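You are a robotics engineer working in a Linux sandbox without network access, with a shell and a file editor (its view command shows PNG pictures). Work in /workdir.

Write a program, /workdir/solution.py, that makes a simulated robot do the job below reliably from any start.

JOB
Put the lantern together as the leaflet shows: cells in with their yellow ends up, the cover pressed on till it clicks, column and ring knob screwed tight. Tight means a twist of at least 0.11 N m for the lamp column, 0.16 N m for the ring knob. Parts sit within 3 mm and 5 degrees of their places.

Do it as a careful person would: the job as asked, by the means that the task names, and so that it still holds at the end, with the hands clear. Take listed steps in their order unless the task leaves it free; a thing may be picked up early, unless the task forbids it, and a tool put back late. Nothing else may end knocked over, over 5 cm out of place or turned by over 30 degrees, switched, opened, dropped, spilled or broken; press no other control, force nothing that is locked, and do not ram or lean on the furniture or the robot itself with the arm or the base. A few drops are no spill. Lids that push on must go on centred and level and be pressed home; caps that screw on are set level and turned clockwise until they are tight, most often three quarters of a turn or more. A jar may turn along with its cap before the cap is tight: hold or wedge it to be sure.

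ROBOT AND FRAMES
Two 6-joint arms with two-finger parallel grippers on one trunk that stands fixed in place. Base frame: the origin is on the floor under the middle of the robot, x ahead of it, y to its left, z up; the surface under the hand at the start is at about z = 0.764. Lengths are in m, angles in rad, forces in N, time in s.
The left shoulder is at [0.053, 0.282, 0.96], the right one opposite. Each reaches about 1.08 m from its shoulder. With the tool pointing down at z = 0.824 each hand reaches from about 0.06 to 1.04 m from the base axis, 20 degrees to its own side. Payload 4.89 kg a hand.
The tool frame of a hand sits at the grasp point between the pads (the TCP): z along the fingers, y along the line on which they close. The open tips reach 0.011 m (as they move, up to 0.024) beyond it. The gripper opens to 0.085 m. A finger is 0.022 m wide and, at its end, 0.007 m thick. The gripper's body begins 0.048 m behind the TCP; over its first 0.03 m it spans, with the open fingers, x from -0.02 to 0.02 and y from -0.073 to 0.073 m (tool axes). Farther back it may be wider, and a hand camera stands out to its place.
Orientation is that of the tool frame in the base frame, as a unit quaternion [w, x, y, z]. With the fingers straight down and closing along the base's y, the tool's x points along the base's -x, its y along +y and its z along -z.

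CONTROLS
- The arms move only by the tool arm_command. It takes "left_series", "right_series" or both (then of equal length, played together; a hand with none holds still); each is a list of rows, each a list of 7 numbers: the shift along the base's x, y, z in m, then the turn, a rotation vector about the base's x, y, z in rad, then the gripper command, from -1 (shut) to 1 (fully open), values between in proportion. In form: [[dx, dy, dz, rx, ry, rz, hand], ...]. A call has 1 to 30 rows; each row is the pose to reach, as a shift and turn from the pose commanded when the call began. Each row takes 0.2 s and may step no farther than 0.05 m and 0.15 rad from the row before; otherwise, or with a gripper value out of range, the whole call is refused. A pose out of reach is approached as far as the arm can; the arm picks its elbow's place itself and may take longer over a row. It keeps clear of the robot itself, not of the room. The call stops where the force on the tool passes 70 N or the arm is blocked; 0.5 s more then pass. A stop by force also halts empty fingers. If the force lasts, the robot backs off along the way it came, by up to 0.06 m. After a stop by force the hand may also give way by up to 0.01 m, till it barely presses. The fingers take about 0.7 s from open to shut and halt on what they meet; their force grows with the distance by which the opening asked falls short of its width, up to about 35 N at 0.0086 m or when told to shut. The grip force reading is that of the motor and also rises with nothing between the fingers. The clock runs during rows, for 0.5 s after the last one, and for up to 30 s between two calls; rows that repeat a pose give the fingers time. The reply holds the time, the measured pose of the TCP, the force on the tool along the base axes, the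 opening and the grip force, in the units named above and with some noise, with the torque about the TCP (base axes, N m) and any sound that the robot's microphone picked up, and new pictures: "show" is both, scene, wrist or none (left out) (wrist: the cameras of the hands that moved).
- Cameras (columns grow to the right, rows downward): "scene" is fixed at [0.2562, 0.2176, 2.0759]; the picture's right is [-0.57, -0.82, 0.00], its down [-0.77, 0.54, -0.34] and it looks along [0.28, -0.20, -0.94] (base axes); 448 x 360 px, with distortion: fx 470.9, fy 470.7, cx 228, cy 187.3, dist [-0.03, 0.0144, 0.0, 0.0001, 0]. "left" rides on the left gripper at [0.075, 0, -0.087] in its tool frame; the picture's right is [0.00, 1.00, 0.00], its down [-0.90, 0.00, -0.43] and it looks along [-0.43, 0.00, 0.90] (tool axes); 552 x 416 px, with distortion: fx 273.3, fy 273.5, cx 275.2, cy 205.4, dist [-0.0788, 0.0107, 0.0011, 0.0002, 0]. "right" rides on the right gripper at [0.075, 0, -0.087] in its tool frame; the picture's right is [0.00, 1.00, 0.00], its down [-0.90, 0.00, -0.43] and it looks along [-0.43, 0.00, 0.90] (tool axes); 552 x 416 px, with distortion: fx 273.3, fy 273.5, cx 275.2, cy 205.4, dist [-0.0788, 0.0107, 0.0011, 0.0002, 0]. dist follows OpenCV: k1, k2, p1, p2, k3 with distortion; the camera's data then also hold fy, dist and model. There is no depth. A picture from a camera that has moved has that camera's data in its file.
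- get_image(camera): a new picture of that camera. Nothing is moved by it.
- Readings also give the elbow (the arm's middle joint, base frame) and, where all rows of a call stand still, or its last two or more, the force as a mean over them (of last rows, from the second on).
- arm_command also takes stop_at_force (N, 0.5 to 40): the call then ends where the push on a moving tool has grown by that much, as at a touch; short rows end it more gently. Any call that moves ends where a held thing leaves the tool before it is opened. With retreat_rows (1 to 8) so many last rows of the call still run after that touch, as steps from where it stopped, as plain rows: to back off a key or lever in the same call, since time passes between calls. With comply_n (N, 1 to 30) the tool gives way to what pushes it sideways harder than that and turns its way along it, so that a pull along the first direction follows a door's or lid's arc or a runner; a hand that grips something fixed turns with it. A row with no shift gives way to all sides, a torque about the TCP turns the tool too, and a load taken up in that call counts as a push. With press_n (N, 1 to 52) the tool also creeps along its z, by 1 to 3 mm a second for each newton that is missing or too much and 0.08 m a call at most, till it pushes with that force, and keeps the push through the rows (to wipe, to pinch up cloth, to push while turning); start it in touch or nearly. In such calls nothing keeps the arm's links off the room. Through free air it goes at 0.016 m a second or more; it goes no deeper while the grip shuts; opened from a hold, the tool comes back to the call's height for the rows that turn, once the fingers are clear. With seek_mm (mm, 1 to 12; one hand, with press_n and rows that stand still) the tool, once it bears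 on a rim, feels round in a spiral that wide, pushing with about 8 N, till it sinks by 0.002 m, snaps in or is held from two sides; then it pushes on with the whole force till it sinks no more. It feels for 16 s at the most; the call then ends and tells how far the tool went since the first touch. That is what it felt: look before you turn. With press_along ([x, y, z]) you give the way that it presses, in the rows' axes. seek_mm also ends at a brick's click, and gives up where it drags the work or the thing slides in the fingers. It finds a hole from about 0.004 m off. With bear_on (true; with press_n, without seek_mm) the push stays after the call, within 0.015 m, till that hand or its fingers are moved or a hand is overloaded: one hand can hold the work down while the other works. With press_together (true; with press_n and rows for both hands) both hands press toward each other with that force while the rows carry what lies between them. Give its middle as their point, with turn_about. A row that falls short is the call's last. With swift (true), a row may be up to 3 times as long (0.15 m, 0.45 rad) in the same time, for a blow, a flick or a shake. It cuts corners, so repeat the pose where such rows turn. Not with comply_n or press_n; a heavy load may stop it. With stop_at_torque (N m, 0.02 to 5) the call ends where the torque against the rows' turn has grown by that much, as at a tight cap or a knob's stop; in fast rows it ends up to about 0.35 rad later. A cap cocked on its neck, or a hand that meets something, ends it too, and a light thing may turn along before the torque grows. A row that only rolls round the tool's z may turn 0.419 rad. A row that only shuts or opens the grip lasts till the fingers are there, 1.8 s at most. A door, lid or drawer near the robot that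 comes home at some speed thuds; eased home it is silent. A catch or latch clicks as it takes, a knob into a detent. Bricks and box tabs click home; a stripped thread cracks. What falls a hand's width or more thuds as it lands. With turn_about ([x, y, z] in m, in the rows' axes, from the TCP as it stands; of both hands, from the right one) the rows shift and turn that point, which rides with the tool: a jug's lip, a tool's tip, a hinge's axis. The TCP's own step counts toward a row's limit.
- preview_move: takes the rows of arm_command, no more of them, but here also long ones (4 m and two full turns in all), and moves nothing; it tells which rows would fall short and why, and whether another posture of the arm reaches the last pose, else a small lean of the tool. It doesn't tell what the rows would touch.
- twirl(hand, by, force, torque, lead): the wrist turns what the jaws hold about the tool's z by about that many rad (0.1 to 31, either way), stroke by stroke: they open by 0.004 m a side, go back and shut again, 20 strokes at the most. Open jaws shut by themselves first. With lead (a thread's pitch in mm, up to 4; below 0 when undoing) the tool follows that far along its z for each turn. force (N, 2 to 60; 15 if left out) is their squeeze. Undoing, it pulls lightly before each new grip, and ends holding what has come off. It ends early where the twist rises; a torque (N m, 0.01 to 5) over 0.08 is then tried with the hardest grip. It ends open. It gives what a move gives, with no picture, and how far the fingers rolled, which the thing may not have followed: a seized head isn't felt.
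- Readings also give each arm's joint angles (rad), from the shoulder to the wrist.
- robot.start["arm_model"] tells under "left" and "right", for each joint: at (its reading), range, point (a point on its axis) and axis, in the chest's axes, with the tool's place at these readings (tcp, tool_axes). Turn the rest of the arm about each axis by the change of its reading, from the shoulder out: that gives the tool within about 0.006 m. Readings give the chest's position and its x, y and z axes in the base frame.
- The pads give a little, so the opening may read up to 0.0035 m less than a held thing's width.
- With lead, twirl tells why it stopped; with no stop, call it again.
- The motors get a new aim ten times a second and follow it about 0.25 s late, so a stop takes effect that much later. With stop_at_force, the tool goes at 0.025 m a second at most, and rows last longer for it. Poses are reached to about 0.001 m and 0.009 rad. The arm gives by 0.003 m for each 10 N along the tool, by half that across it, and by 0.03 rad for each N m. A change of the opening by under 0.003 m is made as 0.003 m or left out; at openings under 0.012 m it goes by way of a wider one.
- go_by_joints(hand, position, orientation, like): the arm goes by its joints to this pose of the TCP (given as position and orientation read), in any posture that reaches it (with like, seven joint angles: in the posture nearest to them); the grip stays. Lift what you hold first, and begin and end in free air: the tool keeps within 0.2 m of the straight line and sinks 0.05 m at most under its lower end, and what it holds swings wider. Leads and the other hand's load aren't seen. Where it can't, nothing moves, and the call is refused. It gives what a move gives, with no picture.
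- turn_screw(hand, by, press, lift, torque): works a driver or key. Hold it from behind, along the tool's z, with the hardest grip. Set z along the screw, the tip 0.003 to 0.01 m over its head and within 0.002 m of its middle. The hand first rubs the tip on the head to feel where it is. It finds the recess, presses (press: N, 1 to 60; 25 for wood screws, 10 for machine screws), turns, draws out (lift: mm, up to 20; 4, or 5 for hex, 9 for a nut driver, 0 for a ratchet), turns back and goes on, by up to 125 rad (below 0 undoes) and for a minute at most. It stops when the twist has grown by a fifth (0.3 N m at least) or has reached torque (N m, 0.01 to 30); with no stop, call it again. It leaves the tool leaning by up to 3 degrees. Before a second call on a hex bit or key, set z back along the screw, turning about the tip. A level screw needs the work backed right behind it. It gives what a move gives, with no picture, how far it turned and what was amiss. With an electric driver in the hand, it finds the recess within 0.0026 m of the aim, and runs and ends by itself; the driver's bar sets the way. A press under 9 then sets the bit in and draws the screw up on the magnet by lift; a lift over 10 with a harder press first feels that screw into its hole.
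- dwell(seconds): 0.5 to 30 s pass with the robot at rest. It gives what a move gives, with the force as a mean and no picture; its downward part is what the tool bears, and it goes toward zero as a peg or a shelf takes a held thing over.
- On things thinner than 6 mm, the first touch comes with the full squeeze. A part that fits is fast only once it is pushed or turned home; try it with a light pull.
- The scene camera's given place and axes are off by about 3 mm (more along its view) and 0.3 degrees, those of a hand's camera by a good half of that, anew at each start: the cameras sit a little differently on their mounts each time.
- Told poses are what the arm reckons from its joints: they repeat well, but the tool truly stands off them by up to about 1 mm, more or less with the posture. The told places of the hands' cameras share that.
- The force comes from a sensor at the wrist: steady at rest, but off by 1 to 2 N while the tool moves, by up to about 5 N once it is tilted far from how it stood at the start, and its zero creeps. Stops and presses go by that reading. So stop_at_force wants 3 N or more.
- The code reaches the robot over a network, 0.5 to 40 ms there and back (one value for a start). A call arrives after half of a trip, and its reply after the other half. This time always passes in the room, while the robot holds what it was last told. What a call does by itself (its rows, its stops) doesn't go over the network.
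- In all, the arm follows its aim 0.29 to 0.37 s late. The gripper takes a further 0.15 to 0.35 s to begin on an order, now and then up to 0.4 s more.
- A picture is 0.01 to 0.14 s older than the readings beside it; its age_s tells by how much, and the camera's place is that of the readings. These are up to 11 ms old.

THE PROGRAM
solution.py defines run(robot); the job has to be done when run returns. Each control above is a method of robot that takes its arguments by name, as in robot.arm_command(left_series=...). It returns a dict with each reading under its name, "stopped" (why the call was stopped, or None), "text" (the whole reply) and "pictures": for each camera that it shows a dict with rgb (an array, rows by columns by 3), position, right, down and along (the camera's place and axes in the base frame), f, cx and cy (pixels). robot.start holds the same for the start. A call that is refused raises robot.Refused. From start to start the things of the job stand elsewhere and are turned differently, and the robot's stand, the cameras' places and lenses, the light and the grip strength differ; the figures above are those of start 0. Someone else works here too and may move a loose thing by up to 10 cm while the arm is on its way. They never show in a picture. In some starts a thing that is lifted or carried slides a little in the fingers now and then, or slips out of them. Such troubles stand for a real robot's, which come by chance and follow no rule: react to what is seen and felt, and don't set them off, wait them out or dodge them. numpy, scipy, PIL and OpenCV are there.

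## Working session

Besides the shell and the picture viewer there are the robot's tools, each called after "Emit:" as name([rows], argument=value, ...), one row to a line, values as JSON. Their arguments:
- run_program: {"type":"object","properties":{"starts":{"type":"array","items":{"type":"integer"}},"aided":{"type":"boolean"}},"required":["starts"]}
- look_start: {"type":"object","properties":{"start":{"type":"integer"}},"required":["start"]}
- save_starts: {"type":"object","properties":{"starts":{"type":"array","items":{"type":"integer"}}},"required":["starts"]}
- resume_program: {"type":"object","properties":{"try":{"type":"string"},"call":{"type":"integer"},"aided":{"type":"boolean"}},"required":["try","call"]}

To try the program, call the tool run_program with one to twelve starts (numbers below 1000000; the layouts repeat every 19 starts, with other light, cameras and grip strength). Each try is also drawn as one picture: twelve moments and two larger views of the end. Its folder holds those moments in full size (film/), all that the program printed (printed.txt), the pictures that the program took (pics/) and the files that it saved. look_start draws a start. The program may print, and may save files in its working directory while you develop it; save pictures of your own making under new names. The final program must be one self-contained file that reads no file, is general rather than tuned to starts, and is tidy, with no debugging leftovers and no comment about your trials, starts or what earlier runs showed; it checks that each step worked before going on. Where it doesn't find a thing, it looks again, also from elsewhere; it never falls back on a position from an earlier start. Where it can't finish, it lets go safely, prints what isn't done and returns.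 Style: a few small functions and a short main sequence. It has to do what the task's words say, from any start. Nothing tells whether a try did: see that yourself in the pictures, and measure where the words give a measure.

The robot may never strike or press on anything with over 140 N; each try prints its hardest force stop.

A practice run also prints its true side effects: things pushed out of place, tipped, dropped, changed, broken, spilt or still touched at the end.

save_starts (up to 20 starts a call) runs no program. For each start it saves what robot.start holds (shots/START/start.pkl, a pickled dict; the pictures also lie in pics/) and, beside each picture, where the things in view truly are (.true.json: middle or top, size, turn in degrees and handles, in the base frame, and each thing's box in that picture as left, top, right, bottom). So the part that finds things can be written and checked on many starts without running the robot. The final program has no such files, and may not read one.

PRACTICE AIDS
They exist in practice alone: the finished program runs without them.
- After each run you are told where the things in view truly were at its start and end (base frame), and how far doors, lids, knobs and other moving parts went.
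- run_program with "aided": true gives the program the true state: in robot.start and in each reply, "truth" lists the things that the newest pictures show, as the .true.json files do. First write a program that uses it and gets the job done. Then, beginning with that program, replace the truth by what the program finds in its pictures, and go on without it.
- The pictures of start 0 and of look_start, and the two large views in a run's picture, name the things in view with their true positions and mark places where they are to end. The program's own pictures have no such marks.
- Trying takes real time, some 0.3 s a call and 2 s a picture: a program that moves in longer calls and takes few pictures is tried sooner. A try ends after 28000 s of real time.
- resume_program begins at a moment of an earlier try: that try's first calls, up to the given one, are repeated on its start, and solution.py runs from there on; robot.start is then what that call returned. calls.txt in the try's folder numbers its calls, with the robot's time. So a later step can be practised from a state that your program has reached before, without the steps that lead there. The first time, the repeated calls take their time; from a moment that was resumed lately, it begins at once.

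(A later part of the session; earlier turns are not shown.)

```bash
cd /workdir; cat > tmp/truths.py <<'E'
import json,pickle,glob
for s in range(19):
    d=pickle.load(open(f'shots/{s}/start.pkl','rb'))
    T={}
    for c in ['scene','left','right']:
        for t in json.load(open(f'shots/{s}/pics/000_{c}.true.json'))['things']:
            if 'yaw' not in t: print('   ',t); t['yaw']=0
            T[(t['name'],tuple(t['centre']))]=t
    print('---',s,'L',d['left_position'],'R',d['right_position'], 'tabletop', [t['foot_top_z'] for k,t in T.items() if 'board' in k[0]], d['pictures']['left']['f'],d['pictures']['left']['rgb'].shape)
    print('; '.join(f"{k[0].split()[-1]} {t['centre'][0]:.3f},{t['centre'][1]:.3f},{t['centre'][2]:.3f} y{t['yaw']:.0f}"+(f" t{t['tilt']}" if t.get('tilt') else '') for k,t in sorted(T.items()) if 'mallet' not in k[0]))
E
python3 tmp/truths.py
```

```text
--- 0 L [0.5861, 0.2596, 1.093] R [0.6124, -0.2535, 1.0813] tabletop [[0.764, 0.788]] 273.3 (416, 552, 3)
cover 0.782,0.173,0.802 y-64; column 0.763,-0.170,0.829 y-90; base 0.683,-0.030,0.796 y-90; globe 0.770,-0.302,0.819 y-84; hood 0.586,-0.284,0.785 y-77; board 0.693,-0.030,0.776 y-90; cell 0.476,0.144,0.773 y89 t90; cell 0.492,-0.015,0.773 y89 t90; cell 0.655,0.222,0.804 y-17; cone 0.601,-0.188,0.781 y16; knob 0.818,-0.199,0.786 y-32 t90
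--- 1 L [0.5748, 0.3195, 1.0916] R [0.5456, -0.1277, 1.0667] tabletop [[0.764, 0.788]] 273.3 (416, 552, 3)
cover 0.890,0.210,0.802 y-109; column 0.863,-0.120,0.829 y-90; base 0.783,0.020,0.796 y-90; globe 0.857,-0.185,0.819 y-177; hood 0.634,-0.205,0.785 y-110; board 0.793,0.020,0.776 y-90; cell 0.649,0.115,0.804 y75; cell 0.772,0.221,0.804 y48; cell 0.791,0.295,0.804 y-34; cone 0.675,-0.080,0.781 y-90; knob 0.936,-0.132,0.786 y-3 t90
--- 2 L [0.5256, 0.1959, 1.0492] R [0.5654, -0.2145, 1.1088] tabletop [[0.764, 0.788]] 273.3 (416, 552, 3)
cover 0.910,-0.059,0.802 y-170; column 0.863,-0.170,0.829 y-90; base 0.783,-0.030,0.796 y-90; globe 0.862,-0.346,0.817 y-141 t15; hood 0.737,-0.341,0.784 y-101 t8; board 0.793,-0.030,0.776 y-90; cell 0.658,-0.078,0.804 y-49; cell 0.668,0.139,0.804 y-5; cell 0.901,0.256,0.804 y84; cone 0.629,-0.299,0.781 y-104; knob 0.905,0.087,0.786 y-142 t90
    {'name': 'blue cloth', 'centre': [0.9, 0.495, 0.776], 'corners': [[0.95, 0.45, 0.768], [0.95, 0.549, 0.776], [0.835, 0.524, 0.773], [0.856, 0.441, 0.788]], 'top_z': 0.797, 'own_corners': [[0.855, 0.543, 0.767], [0.851, 0.534, 0.773], [0.835, 0.524, 0.773], [0.853, 0.542, 0.785]], 'lies_open': 0.29, 'box': [20, 129, 67, 176]}
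    {'name': 'blue cloth', 'centre': [0.9, 0.495, 0.776], 'corners': [[0.95, 0.45, 0.768], [0.95, 0.549, 0.776], [0.835, 0.524, 0.773], [0.856, 0.441, 0.788]], 'top_z': 0.797, 'own_corners': [[0.855, 0.543, 0.767], [0.851, 0.534, 0.773], [0.835, 0.524, 0.773], [0.853, 0.542, 0.785]], 'lies_open': 0.29, 'box': [330, 260, 381, 313]}
    {'name': 'blue cloth', 'centre': [0.9, 0.495, 0.776], 'corners': [[0.95, 0.45, 0.768], [0.95, 0.549, 0.776], [0.835, 0.524, 0.773], [0.856, 0.441, 0.788]], 'top_z': 0.797, 'own_corners': [[0.855, 0.543, 0.767], [0.851, 0.534, 0.773], [0.835, 0.524, 0.773], [0.853, 0.542, 0.785]], 'lies_open': 0.29, 'box': [545, 264, 562, 305]}
--- 3 L [0.6225, 0.3414, 1.0697] R [0.6153, -0.1291, 1.0801] tabletop [[0.764, 0.788]] 273.3 (416, 552, 3)
cover 0.803,0.220,0.802 y-90; cloth 0.900,0.495,0.776 y0; column 0.813,-0.120,0.829 y-90; base 0.733,0.020,0.796 y-90; globe 0.610,-0.154,0.819 y28; hood 0.654,-0.282,0.785 y-28 t10; board 0.743,0.020,0.776 y-90; cell 0.624,0.133,0.804 y-45; cell 0.626,0.094,0.804 y-14; cell 0.755,0.366,0.773 y-180 t90; cone 0.730,-0.079,0.781 y85; knob 0.881,0.242,0.786 y2 t90
    {'name': 'right tool box catch', 'centre': [0.738, -0.677, 0.896], 'handles': [[0.738, -0.67, 0.913]], 'moves': 'turns', 'axis': [-1.0, 0.0, 0.0], 'pivot': [0.738, -0.683, 0.866], 'now': 0.0, 'shut_open': [0.0, 100.0]}
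    {'name': 'right tool box catch', 'centre': [0.738, -0.677, 0.896], 'handles': [[0.738, -0.67, 0.913]], 'moves': 'turns', 'axis': [-1.0, 0.0, 0.0], 'pivot': [0.738, -0.683, 0.866], 'now': 0.0, 'shut_open': [0.0, 100.0]}
    {'name': 'right tool box catch', 'centre': [0.738, -0.677, 0.896], 'handles': [[0.738, -0.67, 0.913]], 'moves': 'turns', 'axis': [-1.0, 0.0, 0.0], 'pivot': [0.738, -0.683, 0.866], 'now': 0.0, 'shut_open': [0.0, 100.0], 'box': [-12, 205, -9, 216]}
--- 4 L [0.5205, 0.2082, 1.0379] R [0.6811, -0.3177, 1.0593] tabletop [[0.764, 0.788]] 273.3 (416, 552, 3)
cover 0.842,0.199,0.802 y-158; column 0.813,-0.170,0.829 y-90; base 0.733,-0.030,0.796 y-90; globe 0.781,-0.268,0.819 y46; hood 0.593,-0.270,0.785 y-109; board 0.743,-0.030,0.776 y-90; cell 0.607,0.027,0.804 y-74; cell 0.613,-0.063,0.804 y81; cell 0.643,-0.108,0.804 y-17; cone 0.722,-0.156,0.781 y13; catch 0.738,-0.677,0.896 y0; knob 0.858,-0.112,0.786 y73 t90
--- 5 L [0.4954, 0.2617, 1.1102] R [0.5459, -0.126, 1.0797] tabletop [[0.764, 0.788]] 273.3 (416, 552, 3)
cover 0.739,0.215,0.802 y142; column 0.713,-0.070,0.829 y-90; base 0.633,0.070,0.796 y-90; globe 0.680,-0.134,0.819 y76; hood 0.498,-0.195,0.785 y-91; board 0.643,0.070,0.776 y-90; cell 0.520,0.020,0.804 y-162; cell 0.558,0.054,0.804 y32; cell 0.720,0.368,0.804 y-77; cone 0.521,-0.046,0.781 y-12; knob 0.795,0.085,0.786 y178 t90
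    {'name': 'blue cloth', 'centre': [0.9, 0.445, 0.776], 'corners': [[0.95, 0.4, 0.768], [0.95, 0.499, 0.776], [0.835, 0.474, 0.773], [0.856, 0.391, 0.788]], 'top_z': 0.797, 'own_corners': [[0.855, 0.493, 0.767], [0.851, 0.484, 0.773], [0.835, 0.474, 0.773], [0.853, 0.492, 0.785]], 'lies_open': 0.29, 'box': [107, 59, 153, 98]}
    {'name': 'blue cloth', 'centre': [0.9, 0.445, 0.776], 'corners': [[0.95, 0.4, 0.768], [0.95, 0.499, 0.776], [0.835, 0.474, 0.773], [0.856, 0.391, 0.788]], 'top_z': 0.797, 'own_corners': [[0.855, 0.493, 0.767], [0.851, 0.484, 0.773], [0.835, 0.474, 0.773], [0.853, 0.492, 0.785]], 'lies_open': 0.29, 'box': [349, 245, 417, 305]}
    {'name': 'blue cloth', 'centre': [0.9, 0.445, 0.776], 'corners': [[0.95, 0.4, 0.768], [0.95, 0.499, 0.776], [0.835, 0.474, 0.773], [0.856, 0.391, 0.788]], 'top_z': 0.797, 'own_corners': [[0.855, 0.493, 0.767], [0.851, 0.484, 0.773], [0.835, 0.474, 0.773], [0.853, 0.492, 0.785]], 'lies_open': 0.29, 'box': [558, 300, 561, 311]}
--- 6 L [0.6648, 0.2638, 1.0479] R [0.567, -0.2527, 1.0989] tabletop [[0.764, 0.788]] 273.3 (416, 552, 3)
cover 0.781,0.144,0.802 y-97; cloth 0.900,0.445,0.776 y0; column 0.813,-0.170,0.829 y-90; base 0.733,-0.030,0.796 y-90; globe 0.855,-0.313,0.819 y-24; hood 0.718,-0.290,0.785 y103; board 0.743,-0.030,0.776 y-90; cell 0.580,0.141,0.804 y5; cell 0.622,-0.004,0.804 y-54; cell 0.801,0.249,0.804 y-39; cone 0.705,-0.133,0.781 y-51; knob 0.873,0.144,0.786 y-157 t90
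--- 7 L [0.5706, 0.3353, 1.1126] R [0.5485, -0.1159, 1.1099] tabletop [[0.764, 0.788]] 273.3 (416, 552, 3)
cover 0.894,0.269,0.802 y-46; column 0.863,-0.120,0.829 y-90; base 0.783,0.020,0.796 y-90; globe 0.849,-0.198,0.819 y-56; hood 0.701,-0.203,0.785 y-36; board 0.793,0.020,0.776 y-90; cell 0.647,0.201,0.804 y20; cell 0.681,0.163,0.804 y51; cell 0.796,0.364,0.773 y0 t90; cone 0.691,-0.099,0.781 y-70; knob 0.851,0.161,0.786 y30 t90
    {'name': 'blue cloth', 'centre': [0.8, 0.495, 0.776], 'corners': [[0.85, 0.45, 0.768], [0.85, 0.549, 0.776], [0.735, 0.524, 0.773], [0.756, 0.441, 0.788]], 'top_z': 0.797, 'own_corners': [[0.755, 0.543, 0.767], [0.751, 0.534, 0.773], [0.735, 0.524, 0.773], [0.753, 0.542, 0.785]], 'lies_open': 0.29}
    {'name': 'blue cloth', 'centre': [0.8, 0.495, 0.776], 'corners': [[0.85, 0.45, 0.768], [0.85, 0.549, 0.776], [0.735, 0.524, 0.773], [0.756, 0.441, 0.788]], 'top_z': 0.797, 'own_corners': [[0.755, 0.543, 0.767], [0.751, 0.534, 0.773], [0.735, 0.524, 0.773], [0.753, 0.542, 0.785]], 'lies_open': 0.29, 'box': [314, 211, 379, 272]}
    {'name': 'blue cloth', 'centre': [0.8, 0.495, 0.776], 'corners': [[0.85, 0.45, 0.768], [0.85, 0.549, 0.776], [0.735, 0.524, 0.773], [0.756, 0.441, 0.788]], 'top_z': 0.797, 'own_corners': [[0.755, 0.543, 0.767], [0.751, 0.534, 0.773], [0.735, 0.524, 0.773], [0.753, 0.542, 0.785]], 'lies_open': 0.29, 'box': [548, 253, 563, 292]}
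--- 8 L [0.6102, 0.3743, 1.0806] R [0.5477, -0.1207, 1.0814] tabletop [[0.764, 0.788]] 273.3 (416, 552, 3)
cover 0.674,0.135,0.802 y81; cloth 0.800,0.495,0.776 y0; column 0.713,-0.120,0.829 y-90; base 0.633,0.020,0.796 y-90; globe 0.796,-0.220,0.819 y-123; hood 0.485,-0.232,0.785 y33; board 0.643,0.020,0.776 y-90; cell 0.483,-0.020,0.804 y-155; cell 0.527,0.210,0.804 y-13; cell 0.605,0.371,0.773 y0 t90; cone 0.573,-0.075,0.781 y139; knob 0.786,0.234,0.786 y-151 t90
    {'name': 'yellow t-shirt', 'centre': [0.512, -0.7, 0.786], 'corners': [[0.618, -0.669, 0.774], [0.456, -0.584, 0.769], [0.401, -0.718, 0.779], [0.515, -0.796, 0.781]], 'top_z': 0.829, 'own_corners': [[0.461, -0.723, 0.767], [0.516, -0.694, 0.766], [0.544, -0.762, 0.765], [0.468, -0.585, 0.765]], 'lies_open': 0.22, 'neck': [0.557, -0.665, 0.766], 'box': [349, 171, 405, 223]}
    {'name': 'right tool box catch', 'centre': [0.788, -0.577, 0.896], 'handles': [[0.788, -0.57, 0.913]], 'moves': 'turns', 'axis': [-1.0, 0.0, 0.0], 'pivot': [0.788, -0.583, 0.866], 'now': 0.0, 'shut_open': [0.0, 100.0], 'box': [334, 120, 343, 132]}
    {'name': 'yellow t-shirt', 'centre': [0.512, -0.7, 0.786], 'corners': [[0.618, -0.669, 0.774], [0.456, -0.584, 0.769], [0.401, -0.718, 0.779], [0.515, -0.796, 0.781]], 'top_z': 0.829, 'own_corners': [[0.461, -0.723, 0.767], [0.516, -0.694, 0.766], [0.544, -0.762, 0.765], [0.468, -0.585, 0.765]], 'lies_open': 0.22, 'neck': [0.557, -0.665, 0.766]}
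    {'name': 'right tool box catch', 'centre': [0.788, -0.577, 0.896], 'handles': [[0.788, -0.57, 0.913]], 'moves': 'turns', 'axis': [-1.0, 0.0, 0.0], 'pivot': [0.788, -0.583, 0.866], 'now': 0.0, 'shut_open': [0.0, 100.0]}
    {'name': 'yellow t-shirt', 'centre': [0.512, -0.7, 0.786], 'corners': [[0.618, -0.669, 0.774], [0.456, -0.584, 0.769], [0.401, -0.718, 0.779], [0.515, -0.796, 0.781]], 'top_z': 0.829, 'own_corners': [[0.461, -0.723, 0.767], [0.516, -0.694, 0.766], [0.544, -0.762, 0.765], [0.468, -0.585, 0.765]], 'lies_open': 0.22, 'neck': [0.557, -0.665, 0.766], 'box': [135, 121, 263, 240]}
    {'name': 'right tool box catch', 'centre': [0.788, -0.577, 0.896], 'handles': [[0.788, -0.57, 0.913]], 'moves': 'turns', 'axis': [-1.0, 0.0, 0.0], 'pivot': [0.788, -0.583, 0.866], 'now': 0.0, 'shut_open': [0.0, 100.0], 'box': [263, 333, 274, 369]}
--- 9 L [0.6034, 0.3192, 1.1137] R [0.4126, -0.561, 1.1301] tabletop [] 273.3 (416, 552, 3)
cover 0.829,0.308,0.802 y14; column 0.863,-0.070,0.829 y-90; base 0.783,0.070,0.796 y-90; globe 0.922,-0.179,0.819 y69; hood 0.774,-0.106,0.785 y-29; cell 0.634,0.229,0.804 y143; cell 0.723,0.369,0.804 y-45; cell 0.763,0.195,0.804 y24; cone 0.665,-0.019,0.781 y-50; catch 0.788,-0.577,0.896 y0; knob 0.910,-0.009,0.786 y134 t90; t-shirt 0.512,-0.700,0.786 y0
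--- 10 L [0.5225, 0.2013, 1.1276] R [0.5204, -0.2068, 1.0544] tabletop [[0.764, 0.788]] 273.3 (416, 552, 3)
cover 0.904,0.069,0.802 y174; column 0.863,-0.170,0.829 y-90; base 0.783,-0.030,0.796 y-90; globe 0.614,-0.233,0.817 y-90 t16; hood 0.762,-0.157,0.785 y1; board 0.793,-0.030,0.776 y-90; cell 0.650,0.066,0.804 y-141; cell 0.676,0.168,0.804 y-140; cell 0.776,0.260,0.804 y-57; cone 0.892,-0.298,0.781 y-82; knob 0.922,-0.055,0.786 y-54 t90
    {'name': 'blue cloth', 'centre': [0.85, 0.545, 0.776], 'corners': [[0.9, 0.5, 0.768], [0.9, 0.599, 0.776], [0.785, 0.574, 0.773], [0.806, 0.491, 0.788]], 'top_z': 0.797, 'own_corners': [[0.805, 0.593, 0.767], [0.801, 0.584, 0.773], [0.785, 0.574, 0.773], [0.803, 0.592, 0.785]], 'lies_open': 0.29, 'box': [41, 137, 83, 175]}
    {'name': 'blue cloth', 'centre': [0.85, 0.545, 0.776], 'corners': [[0.9, 0.5, 0.768], [0.9, 0.599, 0.776], [0.785, 0.574, 0.773], [0.806, 0.491, 0.788]], 'top_z': 0.797, 'own_corners': [[0.805, 0.593, 0.767], [0.801, 0.584, 0.773], [0.785, 0.574, 0.773], [0.803, 0.592, 0.785]], 'lies_open': 0.29, 'box': [331, 227, 388, 281]}
    {'name': 'blue cloth', 'centre': [0.85, 0.545, 0.776], 'corners': [[0.9, 0.5, 0.768], [0.9, 0.599, 0.776], [0.785, 0.574, 0.773], [0.806, 0.491, 0.788]], 'top_z': 0.797, 'own_corners': [[0.805, 0.593, 0.767], [0.801, 0.584, 0.773], [0.785, 0.574, 0.773], [0.803, 0.592, 0.785]], 'lies_open': 0.29}
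--- 11 L [0.6083, 0.3858, 1.1149] R [0.612, -0.1291, 1.084] tabletop [[0.764, 0.788]] 273.3 (416, 552, 3)
cover 0.704,0.192,0.802 y-75; cloth 0.850,0.545,0.776 y0; column 0.763,-0.070,0.829 y-90; base 0.683,0.070,0.796 y-90; globe 0.645,-0.045,0.819 y-153; hood 0.589,-0.234,0.784 y49 t10; board 0.693,0.070,0.776 y-90; cell 0.490,0.162,0.773 y-88 t90; cell 0.560,0.326,0.804 y56; cell 0.594,0.052,0.804 y-40; cone 0.561,-0.079,0.781 y24; knob 0.813,-0.053,0.786 y-168 t90
--- 12 L [0.442, 0.4184, 1.1208] R [0.6032, -0.0598, 1.033] tabletop [[0.764, 0.788]] 273.3 (416, 552, 3)
cover 0.799,0.365,0.802 y66; column 0.763,-0.020,0.829 y-90; base 0.683,0.120,0.796 y-90; globe 0.753,-0.149,0.819 y39; hood 0.571,-0.158,0.785 y177; board 0.693,0.120,0.776 y-90; cell 0.488,0.321,0.773 y-87 t90; cell 0.559,0.457,0.773 y-1 t90; cell 0.578,0.284,0.804 y-64; cone 0.631,0.012,0.781 y-23; knob 0.835,0.214,0.786 y-85 t90
--- 13 L [0.5362, 0.1644, 1.1256] R [0.6051, -0.2398, 1.054] tabletop [[0.764, 0.788]] 273.3 (416, 552, 3)
cover 0.897,0.122,0.802 y45; column 0.863,-0.220,0.829 y-90; base 0.783,-0.080,0.796 y-90; globe 0.973,-0.307,0.817 y90 t15; hood 0.707,-0.360,0.785 y69; board 0.793,-0.080,0.776 y-90; cell 0.641,0.022,0.804 y-26; cell 0.646,0.217,0.804 y169; cell 0.686,0.101,0.804 y38; cone 0.635,-0.257,0.781 y-2; knob 0.781,-0.258,0.786 y-169 t90
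    {'name': 'blue cloth', 'centre': [0.95, 0.545, 0.776], 'corners': [[1.0, 0.5, 0.768], [0.999, 0.599, 0.776], [0.885, 0.574, 0.773], [0.906, 0.491, 0.788]], 'top_z': 0.797, 'own_corners': [[0.905, 0.594, 0.767], [0.9, 0.584, 0.773], [0.885, 0.574, 0.773], [0.902, 0.592, 0.785]], 'lies_open': 0.29, 'box': [76, 104, 119, 141]}
    {'name': 'blue cloth', 'centre': [0.95, 0.545, 0.776], 'corners': [[1.0, 0.5, 0.768], [0.999, 0.599, 0.776], [0.885, 0.574, 0.773], [0.906, 0.491, 0.788]], 'top_z': 0.797, 'own_corners': [[0.905, 0.594, 0.767], [0.9, 0.584, 0.773], [0.885, 0.574, 0.773], [0.902, 0.592, 0.785]], 'lies_open': 0.29, 'box': [292, 271, 351, 323]}
    {'name': 'blue cloth', 'centre': [0.95, 0.545, 0.776], 'corners': [[1.0, 0.5, 0.768], [0.999, 0.599, 0.776], [0.885, 0.574, 0.773], [0.906, 0.491, 0.788]], 'top_z': 0.797, 'own_corners': [[0.905, 0.594, 0.767], [0.9, 0.584, 0.773], [0.885, 0.574, 0.773], [0.902, 0.592, 0.785]], 'lies_open': 0.29, 'box': [547, 314, 561, 342]}
--- 14 L [0.6475, 0.4576, 1.0683] R [0.5391, -0.1518, 1.0795] tabletop [] 273.3 (416, 552, 3)
cover 0.797,0.313,0.802 y150; cloth 0.950,0.545,0.776 y0; column 0.863,-0.070,0.829 y-90; base 0.783,0.070,0.796 y-90; globe 0.756,-0.080,0.819 y76; hood 0.738,-0.239,0.784 y-122 t9; cell 0.666,0.135,0.804 y-30; cell 0.666,0.410,0.773 y1 t90; cell 0.759,0.151,0.804 y68; cone 0.632,-0.060,0.781 y-32; knob 0.928,-0.113,0.786 y58 t90
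--- 15 L [0.5037, 0.2461, 1.0894] R [0.5404, -0.1485, 1.1297] tabletop [[0.764, 0.788]] 273.3 (416, 552, 3)
cover 0.781,0.182,0.802 y144; column 0.763,-0.120,0.829 y-90; base 0.683,0.020,0.796 y-90; globe 0.574,-0.042,0.819 y93; hood 0.733,-0.246,0.785 y110; board 0.693,0.020,0.776 y-90; cell 0.492,0.019,0.773 y89 t90; cell 0.663,0.252,0.804 y47; cell 0.669,0.126,0.804 y111; cone 0.570,-0.136,0.781 y-101; knob 0.818,0.063,0.786 y-69 t90
--- 16 L [0.5816, 0.1735, 1.1182] R [0.5795, -0.2306, 1.0849] tabletop [[0.764, 0.788]] 273.3 (416, 552, 3)
cover 0.796,0.091,0.802 y95; column 0.763,-0.220,0.829 y-90; base 0.683,-0.080,0.796 y-90; globe 0.576,-0.259,0.819 y-57; hood 0.591,-0.374,0.785 y-74; board 0.693,-0.080,0.776 y-90; cell 0.486,-0.023,0.773 y-90 t90; cell 0.578,0.179,0.804 y178; cell 0.589,0.073,0.804 y40; cone 0.662,-0.250,0.781 y-13; knob 0.680,0.036,0.786 y-114 t90
--- 17 L [0.5866, 0.3101, 1.1278] R [0.5468, -0.1217, 1.0367] tabletop [[0.764, 0.788]] 273.3 (416, 552, 3)
cover 0.786,0.263,0.802 y-157; column 0.763,-0.120,0.829 y-90; base 0.683,0.020,0.796 y-90; globe 0.739,-0.179,0.819 y82; hood 0.609,-0.269,0.785 y-22; board 0.693,0.020,0.776 y-90; cell 0.572,0.299,0.804 y131; cell 0.574,0.049,0.804 y-90; cell 0.582,0.216,0.804 y-117; cone 0.648,-0.116,0.781 y-16; knob 0.817,-0.052,0.786 y11 t90
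    {'name': 'blue cloth', 'centre': [0.95, 0.395, 0.776], 'corners': [[1.0, 0.35, 0.768], [0.999, 0.449, 0.776], [0.885, 0.424, 0.773], [0.906, 0.341, 0.788]], 'top_z': 0.797, 'own_corners': [[0.905, 0.443, 0.767], [0.901, 0.434, 0.773], [0.885, 0.424, 0.773], [0.903, 0.442, 0.785]], 'lies_open': 0.29, 'box': [51, 60, 99, 104]}
    {'name': 'blue cloth', 'centre': [0.95, 0.395, 0.776], 'corners': [[1.0, 0.35, 0.768], [0.999, 0.449, 0.776], [0.885, 0.424, 0.773], [0.906, 0.341, 0.788]], 'top_z': 0.797, 'own_corners': [[0.905, 0.443, 0.767], [0.901, 0.434, 0.773], [0.885, 0.424, 0.773], [0.903, 0.442, 0.785]], 'lies_open': 0.29, 'box': [336, 271, 388, 324]}
    {'name': 'blue cloth', 'centre': [0.95, 0.395, 0.776], 'corners': [[1.0, 0.35, 0.768], [0.999, 0.449, 0.776], [0.885, 0.424, 0.773], [0.906, 0.341, 0.788]], 'top_z': 0.797, 'own_corners': [[0.905, 0.443, 0.767], [0.901, 0.434, 0.773], [0.885, 0.424, 0.773], [0.903, 0.442, 0.785]], 'lies_open': 0.29}
--- 18 L [0.6779, 0.2372, 1.035] R [0.5899, -0.3344, 1.1015] tabletop [[0.764, 0.788]] 273.3 (416, 552, 3)
cover 0.842,0.167,0.802 y104; cloth 0.950,0.395,0.776 y0; column 0.863,-0.220,0.829 y-90; base 0.783,-0.080,0.796 y-90; globe 0.946,-0.318,0.819 y-122; hood 0.623,-0.155,0.784 y160 t9; board 0.793,-0.080,0.776 y-90; cell 0.669,0.040,0.804 y70; cell 0.741,0.207,0.804 y-54; cell 0.755,-0.005,0.804 y-129; cone 0.652,-0.272,0.781 y40; knob 0.944,-0.171,0.786 y-15 t90
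```

```bash
cd /workdir; mkdir -p dev; cat > dev/base.py <<'E'
import numpy as np, pickle
from scipy.spatial.transform import Rotation as Rot
DOWN = np.diag([-1.0, 1.0, -1.0])
def rz(a): return Rot.from_rotvec([0,0,a]).as_matrix()
def ry(a): return Rot.from_rotvec([0,a,0]).as_matrix()
def rx(a): return Rot.from_rotvec([a,0,0]).as_matrix()
class Arm:
    def __init__(s, robot, side):
        s.robot, s.side, s.grip = robot, side, 1.0
        s.read(robot.start)
    def read(s, r):
        s.r = r
        s.p = np.array(r[s.side+'_position']); q = r[s.side+'_orientation']
        s.R = Rot.from_quat([q[1],q[2],q[3],q[0]]).as_matrix()
        s.F = np.array(r[s.side+'_ft_force']); s.T = np.array(r[s.side+'_ft_torque']); s.gap = r[s.side+'_finger_gap']
        return r
    def rows(s, rows, **kw):
        return s.read(s.robot.arm_command(**{s.side+'_series':[[float(v) for v in r] for r in rows]}, **kw))
    def go(s, p=None, R=None, grip=None, step=0.04, turn=0.14, **kw):
        p = s.p if p is None else np.array(p); R = s.R if R is None else R
        if grip is not None: s.grip = grip
        d = p - s.p; w = Rot.from_matrix(R @ s.R.T).as_rotvec()
        n = int(max(1, np.ceil(np.linalg.norm(d)/step), np.ceil(np.linalg.norm(w)/turn)))
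        if n > 30:
            s.rows([[*(d*i/n), *(w*i/n), s.grip] for i in range(1,31)])
            return s.go(p, R, step=step, turn=turn, **kw)
        return s.rows([[*(d*i/n), *(w*i/n), s.grip] for i in range(1,n+1)], **kw)
    def look(s):
        return s.robot.get_image(camera=s.side)['pictures'][s.side]
    def aim(s, target, dist, R):
        cam = np.array(target) - dist*(R@np.array([-0.4316,0,0.9021]))
        return s.go(cam - R@np.array([0.075,0,-0.087]), R)
def truth(r, name):
    return [t for t in r['truth'] if name in t['name']]
E
cat dev/base.py - > solution.py <<'E'
def run(robot):
    L, R = Arm(robot,'left'), Arm(robot,'right')
    print(type(robot.start['truth']), robot.start['truth'] if not isinstance(robot.start['truth'],list) else len(robot.start['truth']))
    b = np.array([0.733,-0.03,0.796])
    R.go([0.5,-0.4,1.1])
    for y in (0.14,0.0):
      for z in (0.95,0.88):
        L.aim([0.99,b[1]+y,z],0.22,ry(-0.75)@DOWN)
        r = robot.get_image(camera='left')
    print(r['text']); print(r.keys())
    L.go([0.6,0.3,1.1],DOWN)
    print(L.r['text'])
E
```

```text
(no output)
```

Emit:
run_program(starts=[4], aided=true)

```text
start 4: the program ran to its end; ended at 11 s after 10 calls; force stops 0; side effects: none; picture: runs/002_start4/film.png
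truly, at the start (base frame, m): rechargeable cell middle [0.643, -0.108, 0.804], turned -17.0 degrees; rechargeable cell middle [0.613, -0.063, 0.804], turned 81.0 degrees; rechargeable cell middle [0.607, 0.027, 0.804], turned -74.0 degrees; reflector cone middle [0.722, -0.156, 0.781], turned 13.0 degrees; lantern globe middle [0.781, -0.268, 0.819], turned 46.0 degrees; lantern hood middle [0.593, -0.27, 0.785], turned -109.0 degrees; battery cover middle [0.842, 0.199, 0.802], turned -158.0 degrees; lamp column middle [0.813, -0.17, 0.829], turned -90.0 degrees; ring knob middle [0.858, -0.112, 0.786], turned 73.0 degrees; rubber mallet middle [0.76, -0.5, 0.793], turned 6.0 degrees; lantern base middle [0.733, -0.03, 0.796], turned -90.0 degrees; right tool box catch middle [0.738, -0.677, 0.896], turned to 0.0 degrees (shut 0.0, open 100.0); lantern parts board middle [0.743, -0.03, 0.776], turned -90.0 degrees
truly, at the end (base frame, m): rechargeable cell middle [0.643, -0.108, 0.804], turned -17.0 degrees; rechargeable cell middle [0.613, -0.063, 0.804], turned 81.0 degrees; rechargeable cell middle [0.607, 0.027, 0.804], turned -74.0 degrees; reflector cone middle [0.722, -0.156, 0.781], turned 13.0 degrees; lantern globe middle [0.781, -0.268, 0.819], turned 46.0 degrees; lantern hood middle [0.593, -0.27, 0.785], turned -109.0 degrees; battery cover middle [0.842, 0.199, 0.802], turned -158.0 degrees; lamp column middle [0.813, -0.17, 0.829], turned -90.0 degrees; ring knob middle [0.858, -0.112, 0.786], turned 73.0 degrees; right tool box catch middle [0.738, -0.677, 0.896], turned to 0.0 degrees (shut 0.0, open 100.0)
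truly, parts that move: right tool box catch turns from 0 (shut) to 100 (open) degrees: 0 at the start, 0 to 0 on the way, 0 at the end
<class 'list'> 13
taken
dict_keys(['stopped', 'text', 'taken', 'truth', 'pictures'])
clock: 11.4
left_position: [0.6, 0.2999, 1.0994]
left_orientation: [0.001, -0.001, 1.0, -0.001]
left_ft_force: [-0.6, 0.3, -0.7]
left_ft_torque: [-0.03, -0.08, 0.0]
left_finger_gap: 0.0851
left_gripper_force: 0.0
left_joint angles: [-0.026, 0.11, 0.0, 1.567, 1.677, 1.569, -0.026]
left_elbow: [0.1069, 0.4138, 1.382]
right_position: [0.5001, -0.3995, 1.1002]
right_orientation: [0.0, 0.0, 1.0, 0.0]
right_ft_force: [-0.6, 0.6, 0.9]
right_ft_torque: [-0.07, -0.09, 0.0]
right_finger_gap: 0.0851
right_gripper_force: 0.0
right_joint angles: [-0.262, -0.166, 0.0, 1.831, 1.665, 1.571, -0.262]
right_elbow: [-0.0061, -0.3949, 1.379]
left joints allow a turn about the tool's z of: [2.967, -2.967]
chest position: [-0.0001, -0.0, 0.96]
chest axes: [[1.0, 0.0001, 0.0], [-0.0001, 1.0, 0.0], [0.0, 0.0, 1.0]]
```

```bash
cd /workdir; ls runs/002_start4 runs/002_start4/pics; cat runs/002_start4/calls.txt | cut -c1-200; python3 -c "
from PIL import Image
import glob
f=sorted(glob.glob('runs/002_start4/pics/*left.png'))[-4:]
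M=Image.new('RGB',(552*2,416*2))
for i,x in enumerate(f): M.paste(Image.open(x).rotate(180),(552*(i%2),416*(i//2)))
M.save('tmp/a.png')
"
```

```text
runs/002_start4:
calls.txt
film
film.png
pics
printed.txt
solution.py

runs/002_start4/pics:
000_left.json
000_left.png
000_right.json
000_right.png
000_scene.json
000_scene.png
003_left.json
003_left.png
006_left.json
006_left.png
008_left.json
008_left.png
010_left.json
010_left.png
1 1.9 s arm_command
2 4.5 s arm_command
3 4.5 s get_image
4 5.8 s arm_command
5 5.8 s get_image
6 7.2 s arm_command
7 7.2 s get_image
8 8.3 s arm_command
9 8.3 s get_image
10 11.4 s arm_command
```

View /workdir/tmp/a.png

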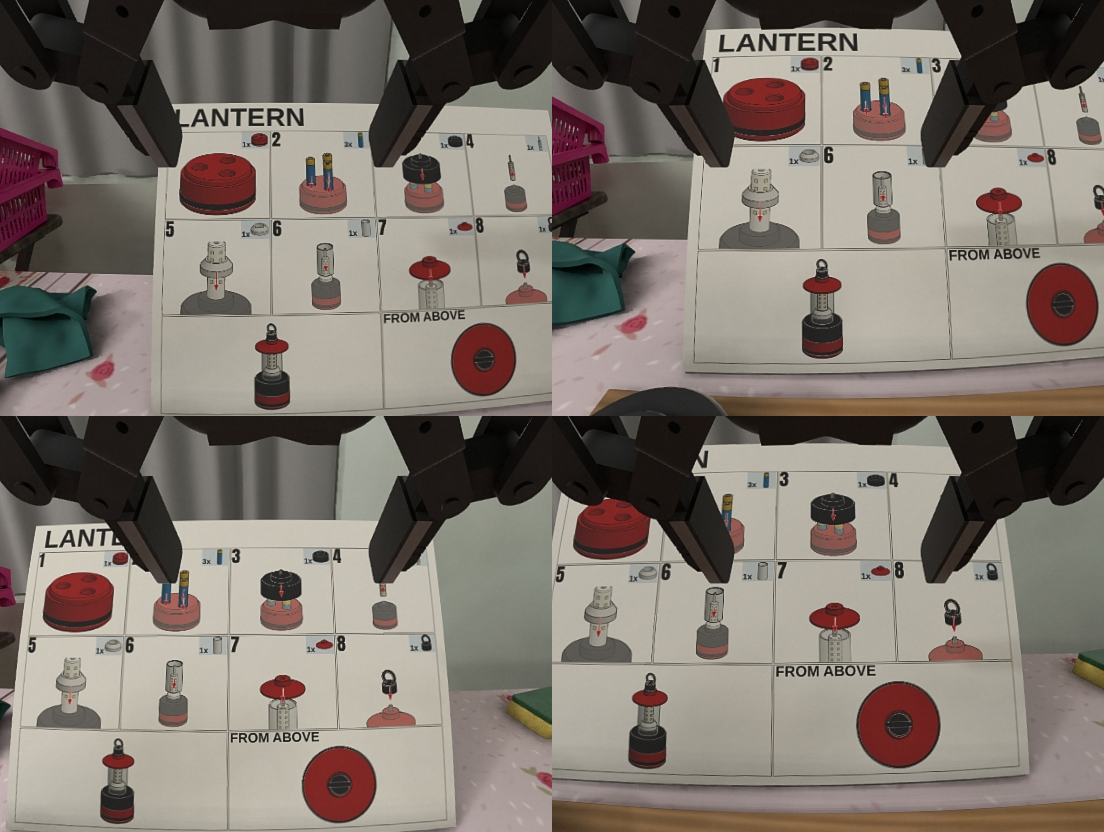

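```bash
cd /workdir; cat dev/base.py - > solution.py <<'E'
def run(robot):
    L, R = Arm(robot,'left'), Arm(robot,'right')
    T = {t['name']:t for t in robot.start['truth']}
    L.go([0.5,0.4,1.1])
    def shot(A,name,dz,dist,tilt,yaw=0):
        c = np.array(T[name]['centre'])+[0,0,dz]
        A.aim(c,dist,rz(yaw)@ry(tilt)@DOWN)
        print(name, A.p, A.r['stopped'])
        A.look()
    shot(R,'lantern hood',0,0.17,0)
    shot(R,'lantern hood',0,0.17,-0.5)
    R.go(R.p+[0,0,0.1])
    shot(R,'lantern globe',0,0.22,0)
    shot(R,'lamp column',0.0,0.22,0)
    shot(R,'lamp column',0.0,0.19,-0.6)
    R.go(R.p+[0,0,0.1])
    shot(R,'reflector cone',0.0,0.19,0)
    shot(R,'lantern base',0.0,0.19,0)
    shot(R,'lantern base',0.0,0.19,-0.45)
    R.go(R.p+[0,0,0.1])
    shot(R,'ring knob',0.0,0.2,0.0,-0.5)
    R.go(R.p+[0,0,0.1])
    R.go([0.5,-0.4,1.1],DOWN)
    shot(L,'battery cover',0.0,0.19,0)
    shot(L,'battery cover',0.0,0.18,-0.6)
    L.go(L.p+[0,0,0.1])
    L.aim([0.607,0.027,0.8],0.18,ry(-0.4)@DOWN); L.look()
    L.go(L.p+[0,0,0.1])
E
cat > dev/mont.py <<'E'
import sys,glob
from PIL import Image, ImageDraw
def mont(files,out,cols=3,crop=None,rot=True,scale=1):
    ims=[]
    for f in files:
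        im=Image.open(f).convert('RGB')
        if crop: im=im.crop(crop)
        if rot: im=im.rotate(180)
        if scale!=1: im=im.resize((int(im.width*scale),int(im.height*scale)),Image.LANCZOS)
        ImageDraw.Draw(im).text((2,2),f.split('/')[-1][:-4],fill=(255,255,0))
        ims.append(im)
    w,h=ims[0].size
    M=Image.new('RGB',(w*cols,h*((len(ims)+cols-1)//cols)))
    for i,im in enumerate(ims): M.paste(im,(w*(i%cols),h*(i//cols)))
    M.save(out)
E
```

```text
(no output)
```

Emit:
run_program(starts=[4], aided=true)

```text
start 4: the program ran to its end; ended at 34 s after 32 calls; force stops 0; side effects: none; picture: runs/003_start4/film.png
truly, at the start (base frame, m): rechargeable cell middle [0.643, -0.108, 0.804], turned -17.0 degrees; rechargeable cell middle [0.613, -0.063, 0.804], turned 81.0 degrees; rechargeable cell middle [0.607, 0.027, 0.804], turned -74.0 degrees; reflector cone middle [0.722, -0.156, 0.781], turned 13.0 degrees; lantern globe middle [0.781, -0.268, 0.819], turned 46.0 degrees; lantern hood middle [0.593, -0.27, 0.785], turned -109.0 degrees; battery cover middle [0.842, 0.199, 0.802], turned -158.0 degrees; lamp column middle [0.813, -0.17, 0.829], turned -90.0 degrees; ring knob middle [0.858, -0.112, 0.786], turned 73.0 degrees; rubber mallet middle [0.76, -0.5, 0.793], turned 6.0 degrees; lantern base middle [0.733, -0.03, 0.796], turned -90.0 degrees; right tool box catch middle [0.738, -0.677, 0.896], turned to 0.0 degrees (shut 0.0, open 100.0); lantern parts board middle [0.743, -0.03, 0.776], turned -90.0 degrees
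truly, at the end (base frame, m): rechargeable cell middle [0.643, -0.108, 0.804], turned -17.0 degrees; rechargeable cell middle [0.613, -0.063, 0.804], turned 81.0 degrees; rechargeable cell middle [0.607, 0.027, 0.804], turned -74.0 degrees; reflector cone middle [0.722, -0.156, 0.781], turned 13.0 degrees; lantern globe middle [0.781, -0.268, 0.819], turned 46.0 degrees; lantern hood middle [0.593, -0.27, 0.785], turned -109.0 degrees; battery cover middle [0.842, 0.199, 0.802], turned -158.0 degrees; lamp column middle [0.813, -0.17, 0.829], turned -90.0 degrees; ring knob middle [0.858, -0.112, 0.786], turned 73.0 degrees; lantern base middle [0.733, -0.03, 0.796], turned -90.0 degrees; lantern parts board middle [0.743, -0.03, 0.776], turned -90.0 degrees; right tool box catch middle [0.738, -0.677, 0.896], turned to 0.0 degrees (shut 0.0, open 100.0)
truly, parts that move: right tool box catch turns from 0 (shut) to 100 (open) degrees: 0 at the start, 0 to 0 on the way, 0 at the end; spray bottle trigger turns from 0 (shut) to 20 (open) degrees: -0 at the start, -0 to -0 on the way, -0 at the end
lantern hood [ 0.595  -0.2691  0.8517] None
lantern hood [ 0.562  -0.2706  0.8438] None
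lantern globe [ 0.7612 -0.2673  0.9309] None
lamp column [ 0.7933 -0.1704  0.9403] None
lamp column [ 0.7594 -0.1703  0.8946] None
reflector cone [ 0.7157 -0.1559  0.8661] None
lantern base [ 0.7252 -0.0297  0.8788] None
lantern base [ 0.6901 -0.0309  0.8694] None
ring knob [ 0.8479 -0.1062  0.8792] None
battery cover [0.8354 0.1979 0.8861] None
battery cover [0.797  0.2001 0.8631] None
```

```bash
cd /workdir; python3 -c "
import sys; sys.path.insert(0,'dev')
from mont import *
f=[x for x in sorted(glob.glob('runs/003_start4/pics/*.png')) if '000_' not in x]
mont(f,'tmp/a.png',4,crop=(156,85,396,325),scale=1.6)
"
```

```text
(no output)
```

View /workdir/tmp/a.png

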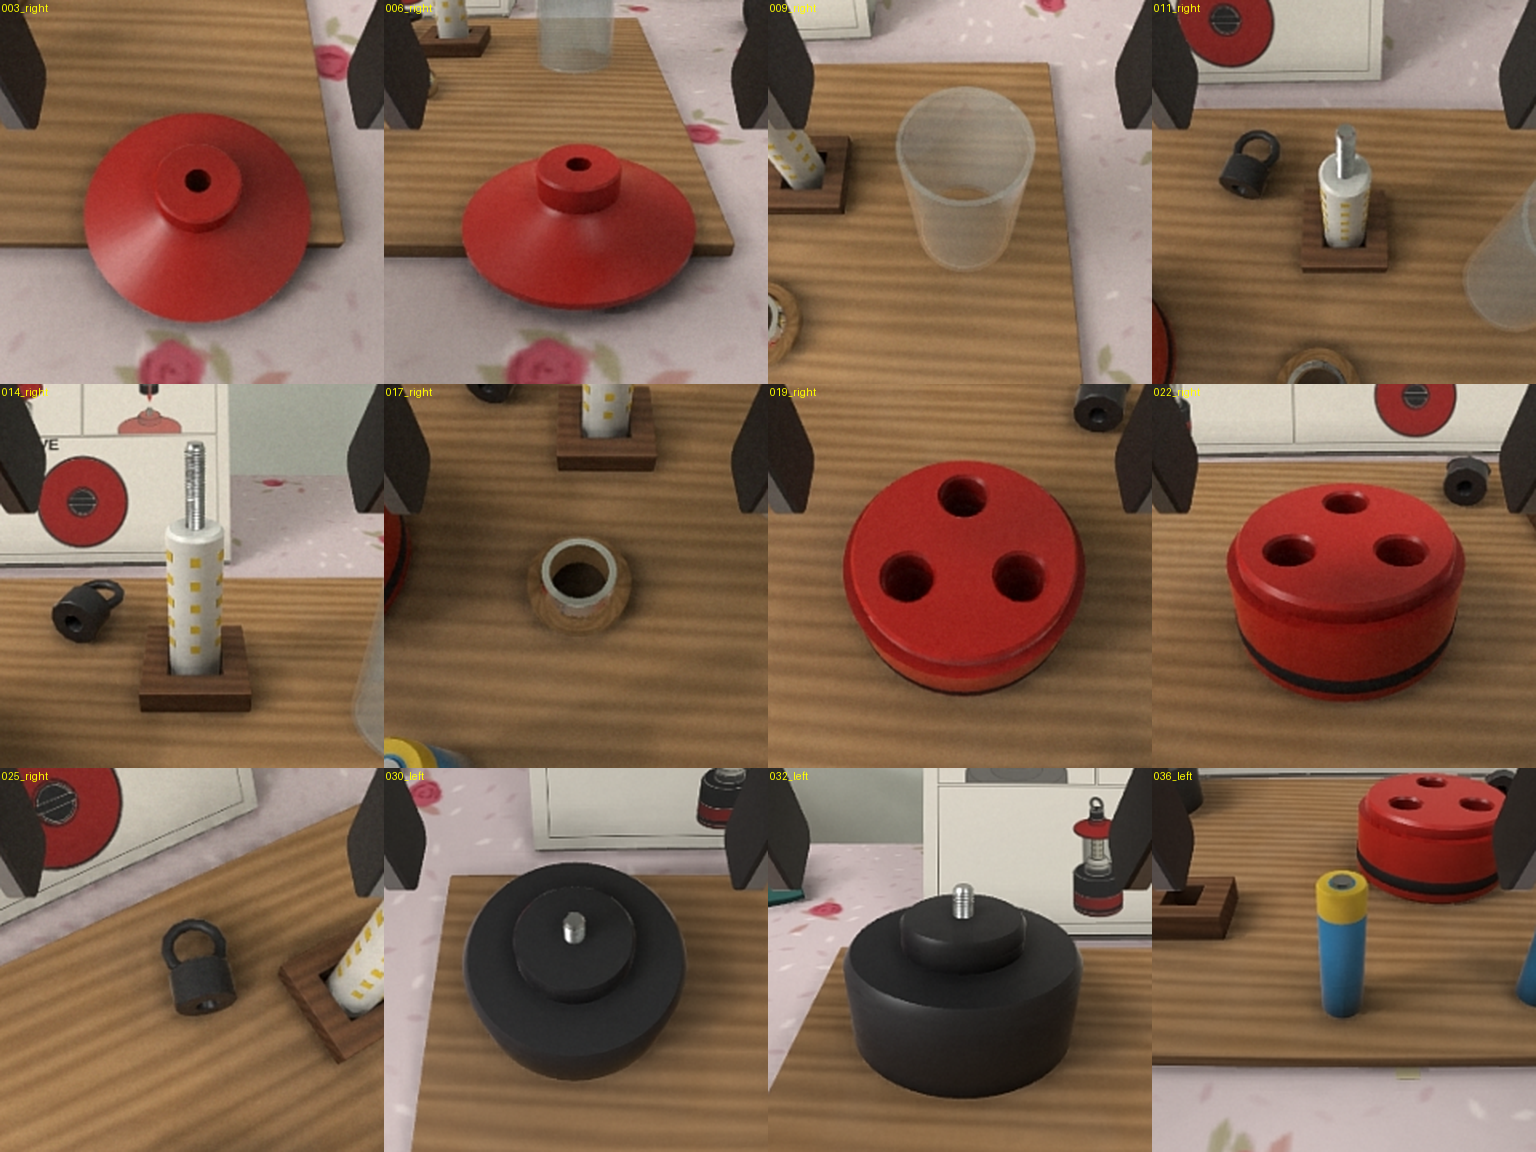

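```bash
cd /workdir; cat > dev/camlib.py <<'E'
import json, numpy as np, cv2
from PIL import Image
def load(f):
    d=json.load(open(f[:-4]+'.json')); d['rgb']=np.array(Image.open(f).convert('RGB')); return d
def proj(c,P):
    X=(np.atleast_2d(P)-c['position'])@np.array([c['right'],c['down'],c['along']]).T
    x,y=X[:,0]/X[:,2],X[:,1]/X[:,2]; k1,k2,p1,p2,k3=c['dist']; r=x*x+y*y; g=1+r*(k1+r*(k2+r*k3))
    return np.c_[c['f']*(x*g+2*p1*x*y+p2*(r+2*x*x))+c['cx'], c['fy']*(y*g+p1*(r+2*y*y)+2*p2*x*y)+c['cy']]
def ray(c,uv):
    K=np.array([[c['f'],0,c['cx']],[0,c['fy'],c['cy']],[0,0,1]])
    p=cv2.undistortPoints(np.array(uv,float).reshape(-1,1,2),K,np.array(c['dist'],float))[:,0]
    return np.c_[p,np.ones(len(p))]@np.array([c['right'],c['down'],c['along']])
def ortho(c,origin,eu,ev,hw,hh,px=0.0002):
    u,v=np.meshgrid(np.arange(-hw,hw,px),np.arange(-hh,hh,px))
    P=np.array(origin)+u.reshape(-1,1)*np.array(eu)+v.reshape(-1,1)*np.array(ev)
    m=proj(c,P).astype(np.float32).reshape(*u.shape,2)
    return cv2.remap(c['rgb'],m[...,0],m[...,1],cv2.INTER_CUBIC)
E
python3 - <<'E'
import sys; sys.path.insert(0,'dev')
from camlib import *
d='runs/003_start4/pics/'
items=[('006_right',[0.593,-0.27]),('014_right',[0.813,-0.17]),('022_right',[0.733,-0.03]),('032_left',[0.842,0.199])]
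ims=[]
for f,c in items:
    im=ortho(load(d+f+'.png'),[*c,0.772+0.05],[0,-1,0],[0,0,-1],0.05,0.075,0.00025).copy()
    for z in range(-20,125,10):
        y=int((0.125-z/1000)/0.00025); cv2.line(im,(0,y),(25,y),(0,255,0),1); cv2.putText(im,str(z),(27,y+4),0,0.35,(0,255,0))
    for x in range(-40,50,10):
        X=int((x+50)*4); cv2.line(im,(X,0),(X,15),(0,255,0),1)
    ims.append(im)
Image.fromarray(np.hstack(ims)).save('tmp/a.png')
E
```

```text
(no output)
```

View /workdir/tmp/a.png

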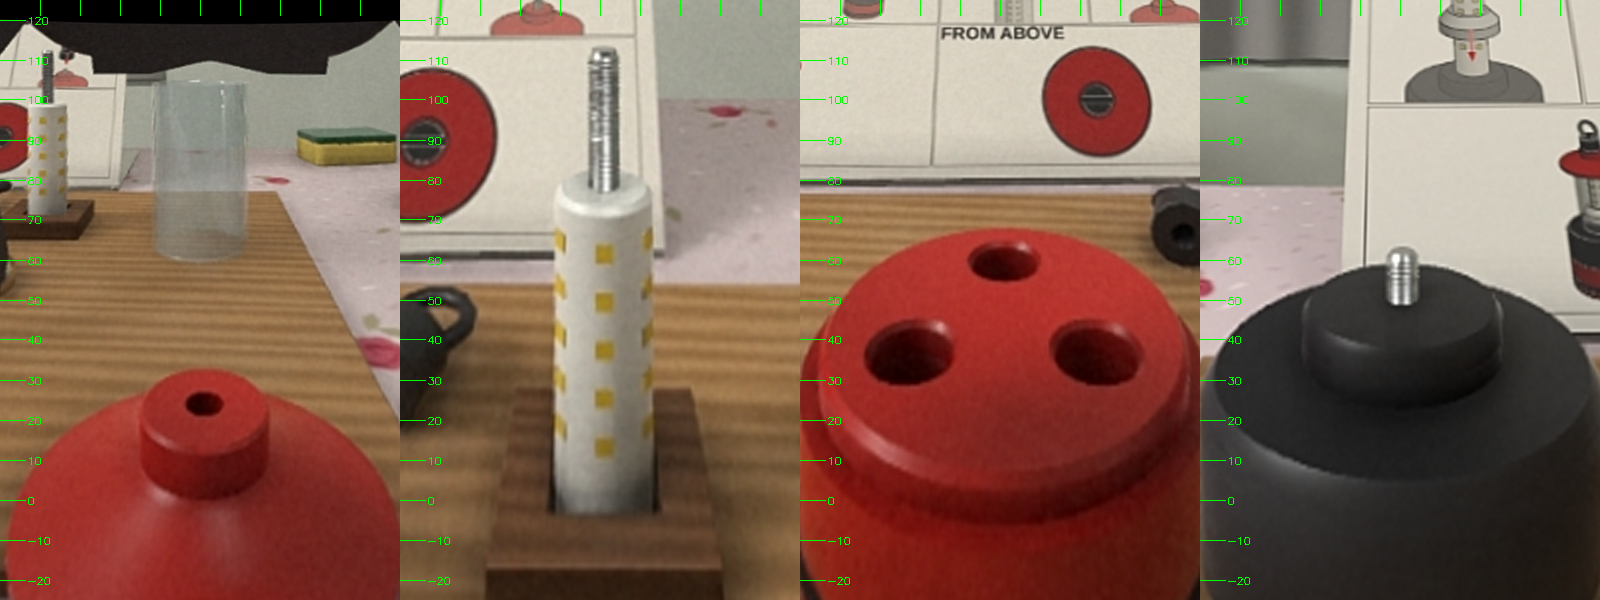

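```bash
cd /workdir; cat >> dev/base.py <<'E'
def tip(g): return 0.011+np.sqrt(0.0571**2-(0.0371-(0.085-g)/2)**2)-0.0434
def G(w): return float(np.clip(w/0.085*2-1,-1,1))
def st(A,tag=''):
    t=[l for l in A.r['text'].split('\n') if not l.startswith(('left','right','chest','clock'))]
    print(tag,A.p,'F',A.F,'T',A.T,'gap',A.gap,A.r[A.side+'_gripper_force'],A.r['stopped'],t)
def hold(A,g,n=1,**kw):
    A.grip=g; return A.rows([[0,0,0,0,0,0,g]]*n,**kw)
def tr(robot,names):
    r=robot.get_image(camera='scene')
    for t in r['truth']:
        if any(n in t['name'] for n in names): print('   ',t['name'],t['centre'],t.get('yaw'),t.get('tilt'),t.get('foot_top_z'))
E
cat dev/base.py - > solution.py <<'E'
def run(robot):
    L, R = Arm(robot,'left'), Arm(robot,'right')
    T = {t['name']:t for t in robot.start['truth']}
    b=np.array(T['lantern base']['centre'])
    R.go([0.5,-0.4,1.1])
    for k,t in enumerate(truth(robot.start,'cell')):
        c=np.array(t['centre'])
        a=k*2*np.pi/3
        h=b+0.025*np.array([np.cos(a),np.sin(a),0])
        L.go([c[0],c[1],0.93],DOWN,grip=G(0.04)); L.go([c[0],c[1],0.844]); hold(L,-1); st(L,'grasp')
        L.go([c[0],c[1],0.95]); L.look()
        L.go([h[0],h[1],0.95]); L.go([h[0],h[1],0.90]); L.go([h[0],h[1],0.90]); L.look()
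        L.go([h[0],h[1],0.84],stop_at_force=5); st(L,'in')
        hold(L,G(0.03)); L.go(L.p+[0,0,0.1])
    c=np.array(T['battery cover']['centre'])
    L.go([c[0],c[1],0.93],DOWN,grip=G(0.07)); L.go([c[0],c[1],0.80],stop_at_force=4); st(L,'cover touch')
    L.go(L.p+[0,0,0.006]); hold(L,-1); st(L,'cover grasp')
    L.go([c[0],c[1],0.96]); hold(L,-1,3); st(L,'lifted'); L.look()
    tr(robot,['cell','base','cover'])
    L.go([b[0],b[1],0.96]); L.go([b[0],b[1],0.92]); L.look()
    L.go([b[0],b[1],0.85],stop_at_force=5); st(L,'cover on'); L.look()
    for f in (10,20,30,40):
        hold(L,-1,5,press_n=f); st(L,'press %d'%f)
    L.look()
    hold(L,G(0.07)); L.go(L.p+[0,0,0.1]); L.go([0.5,0.4,1.1])
    tr(robot,['cell','base','cover'])
E
```

```text
(no output)
```

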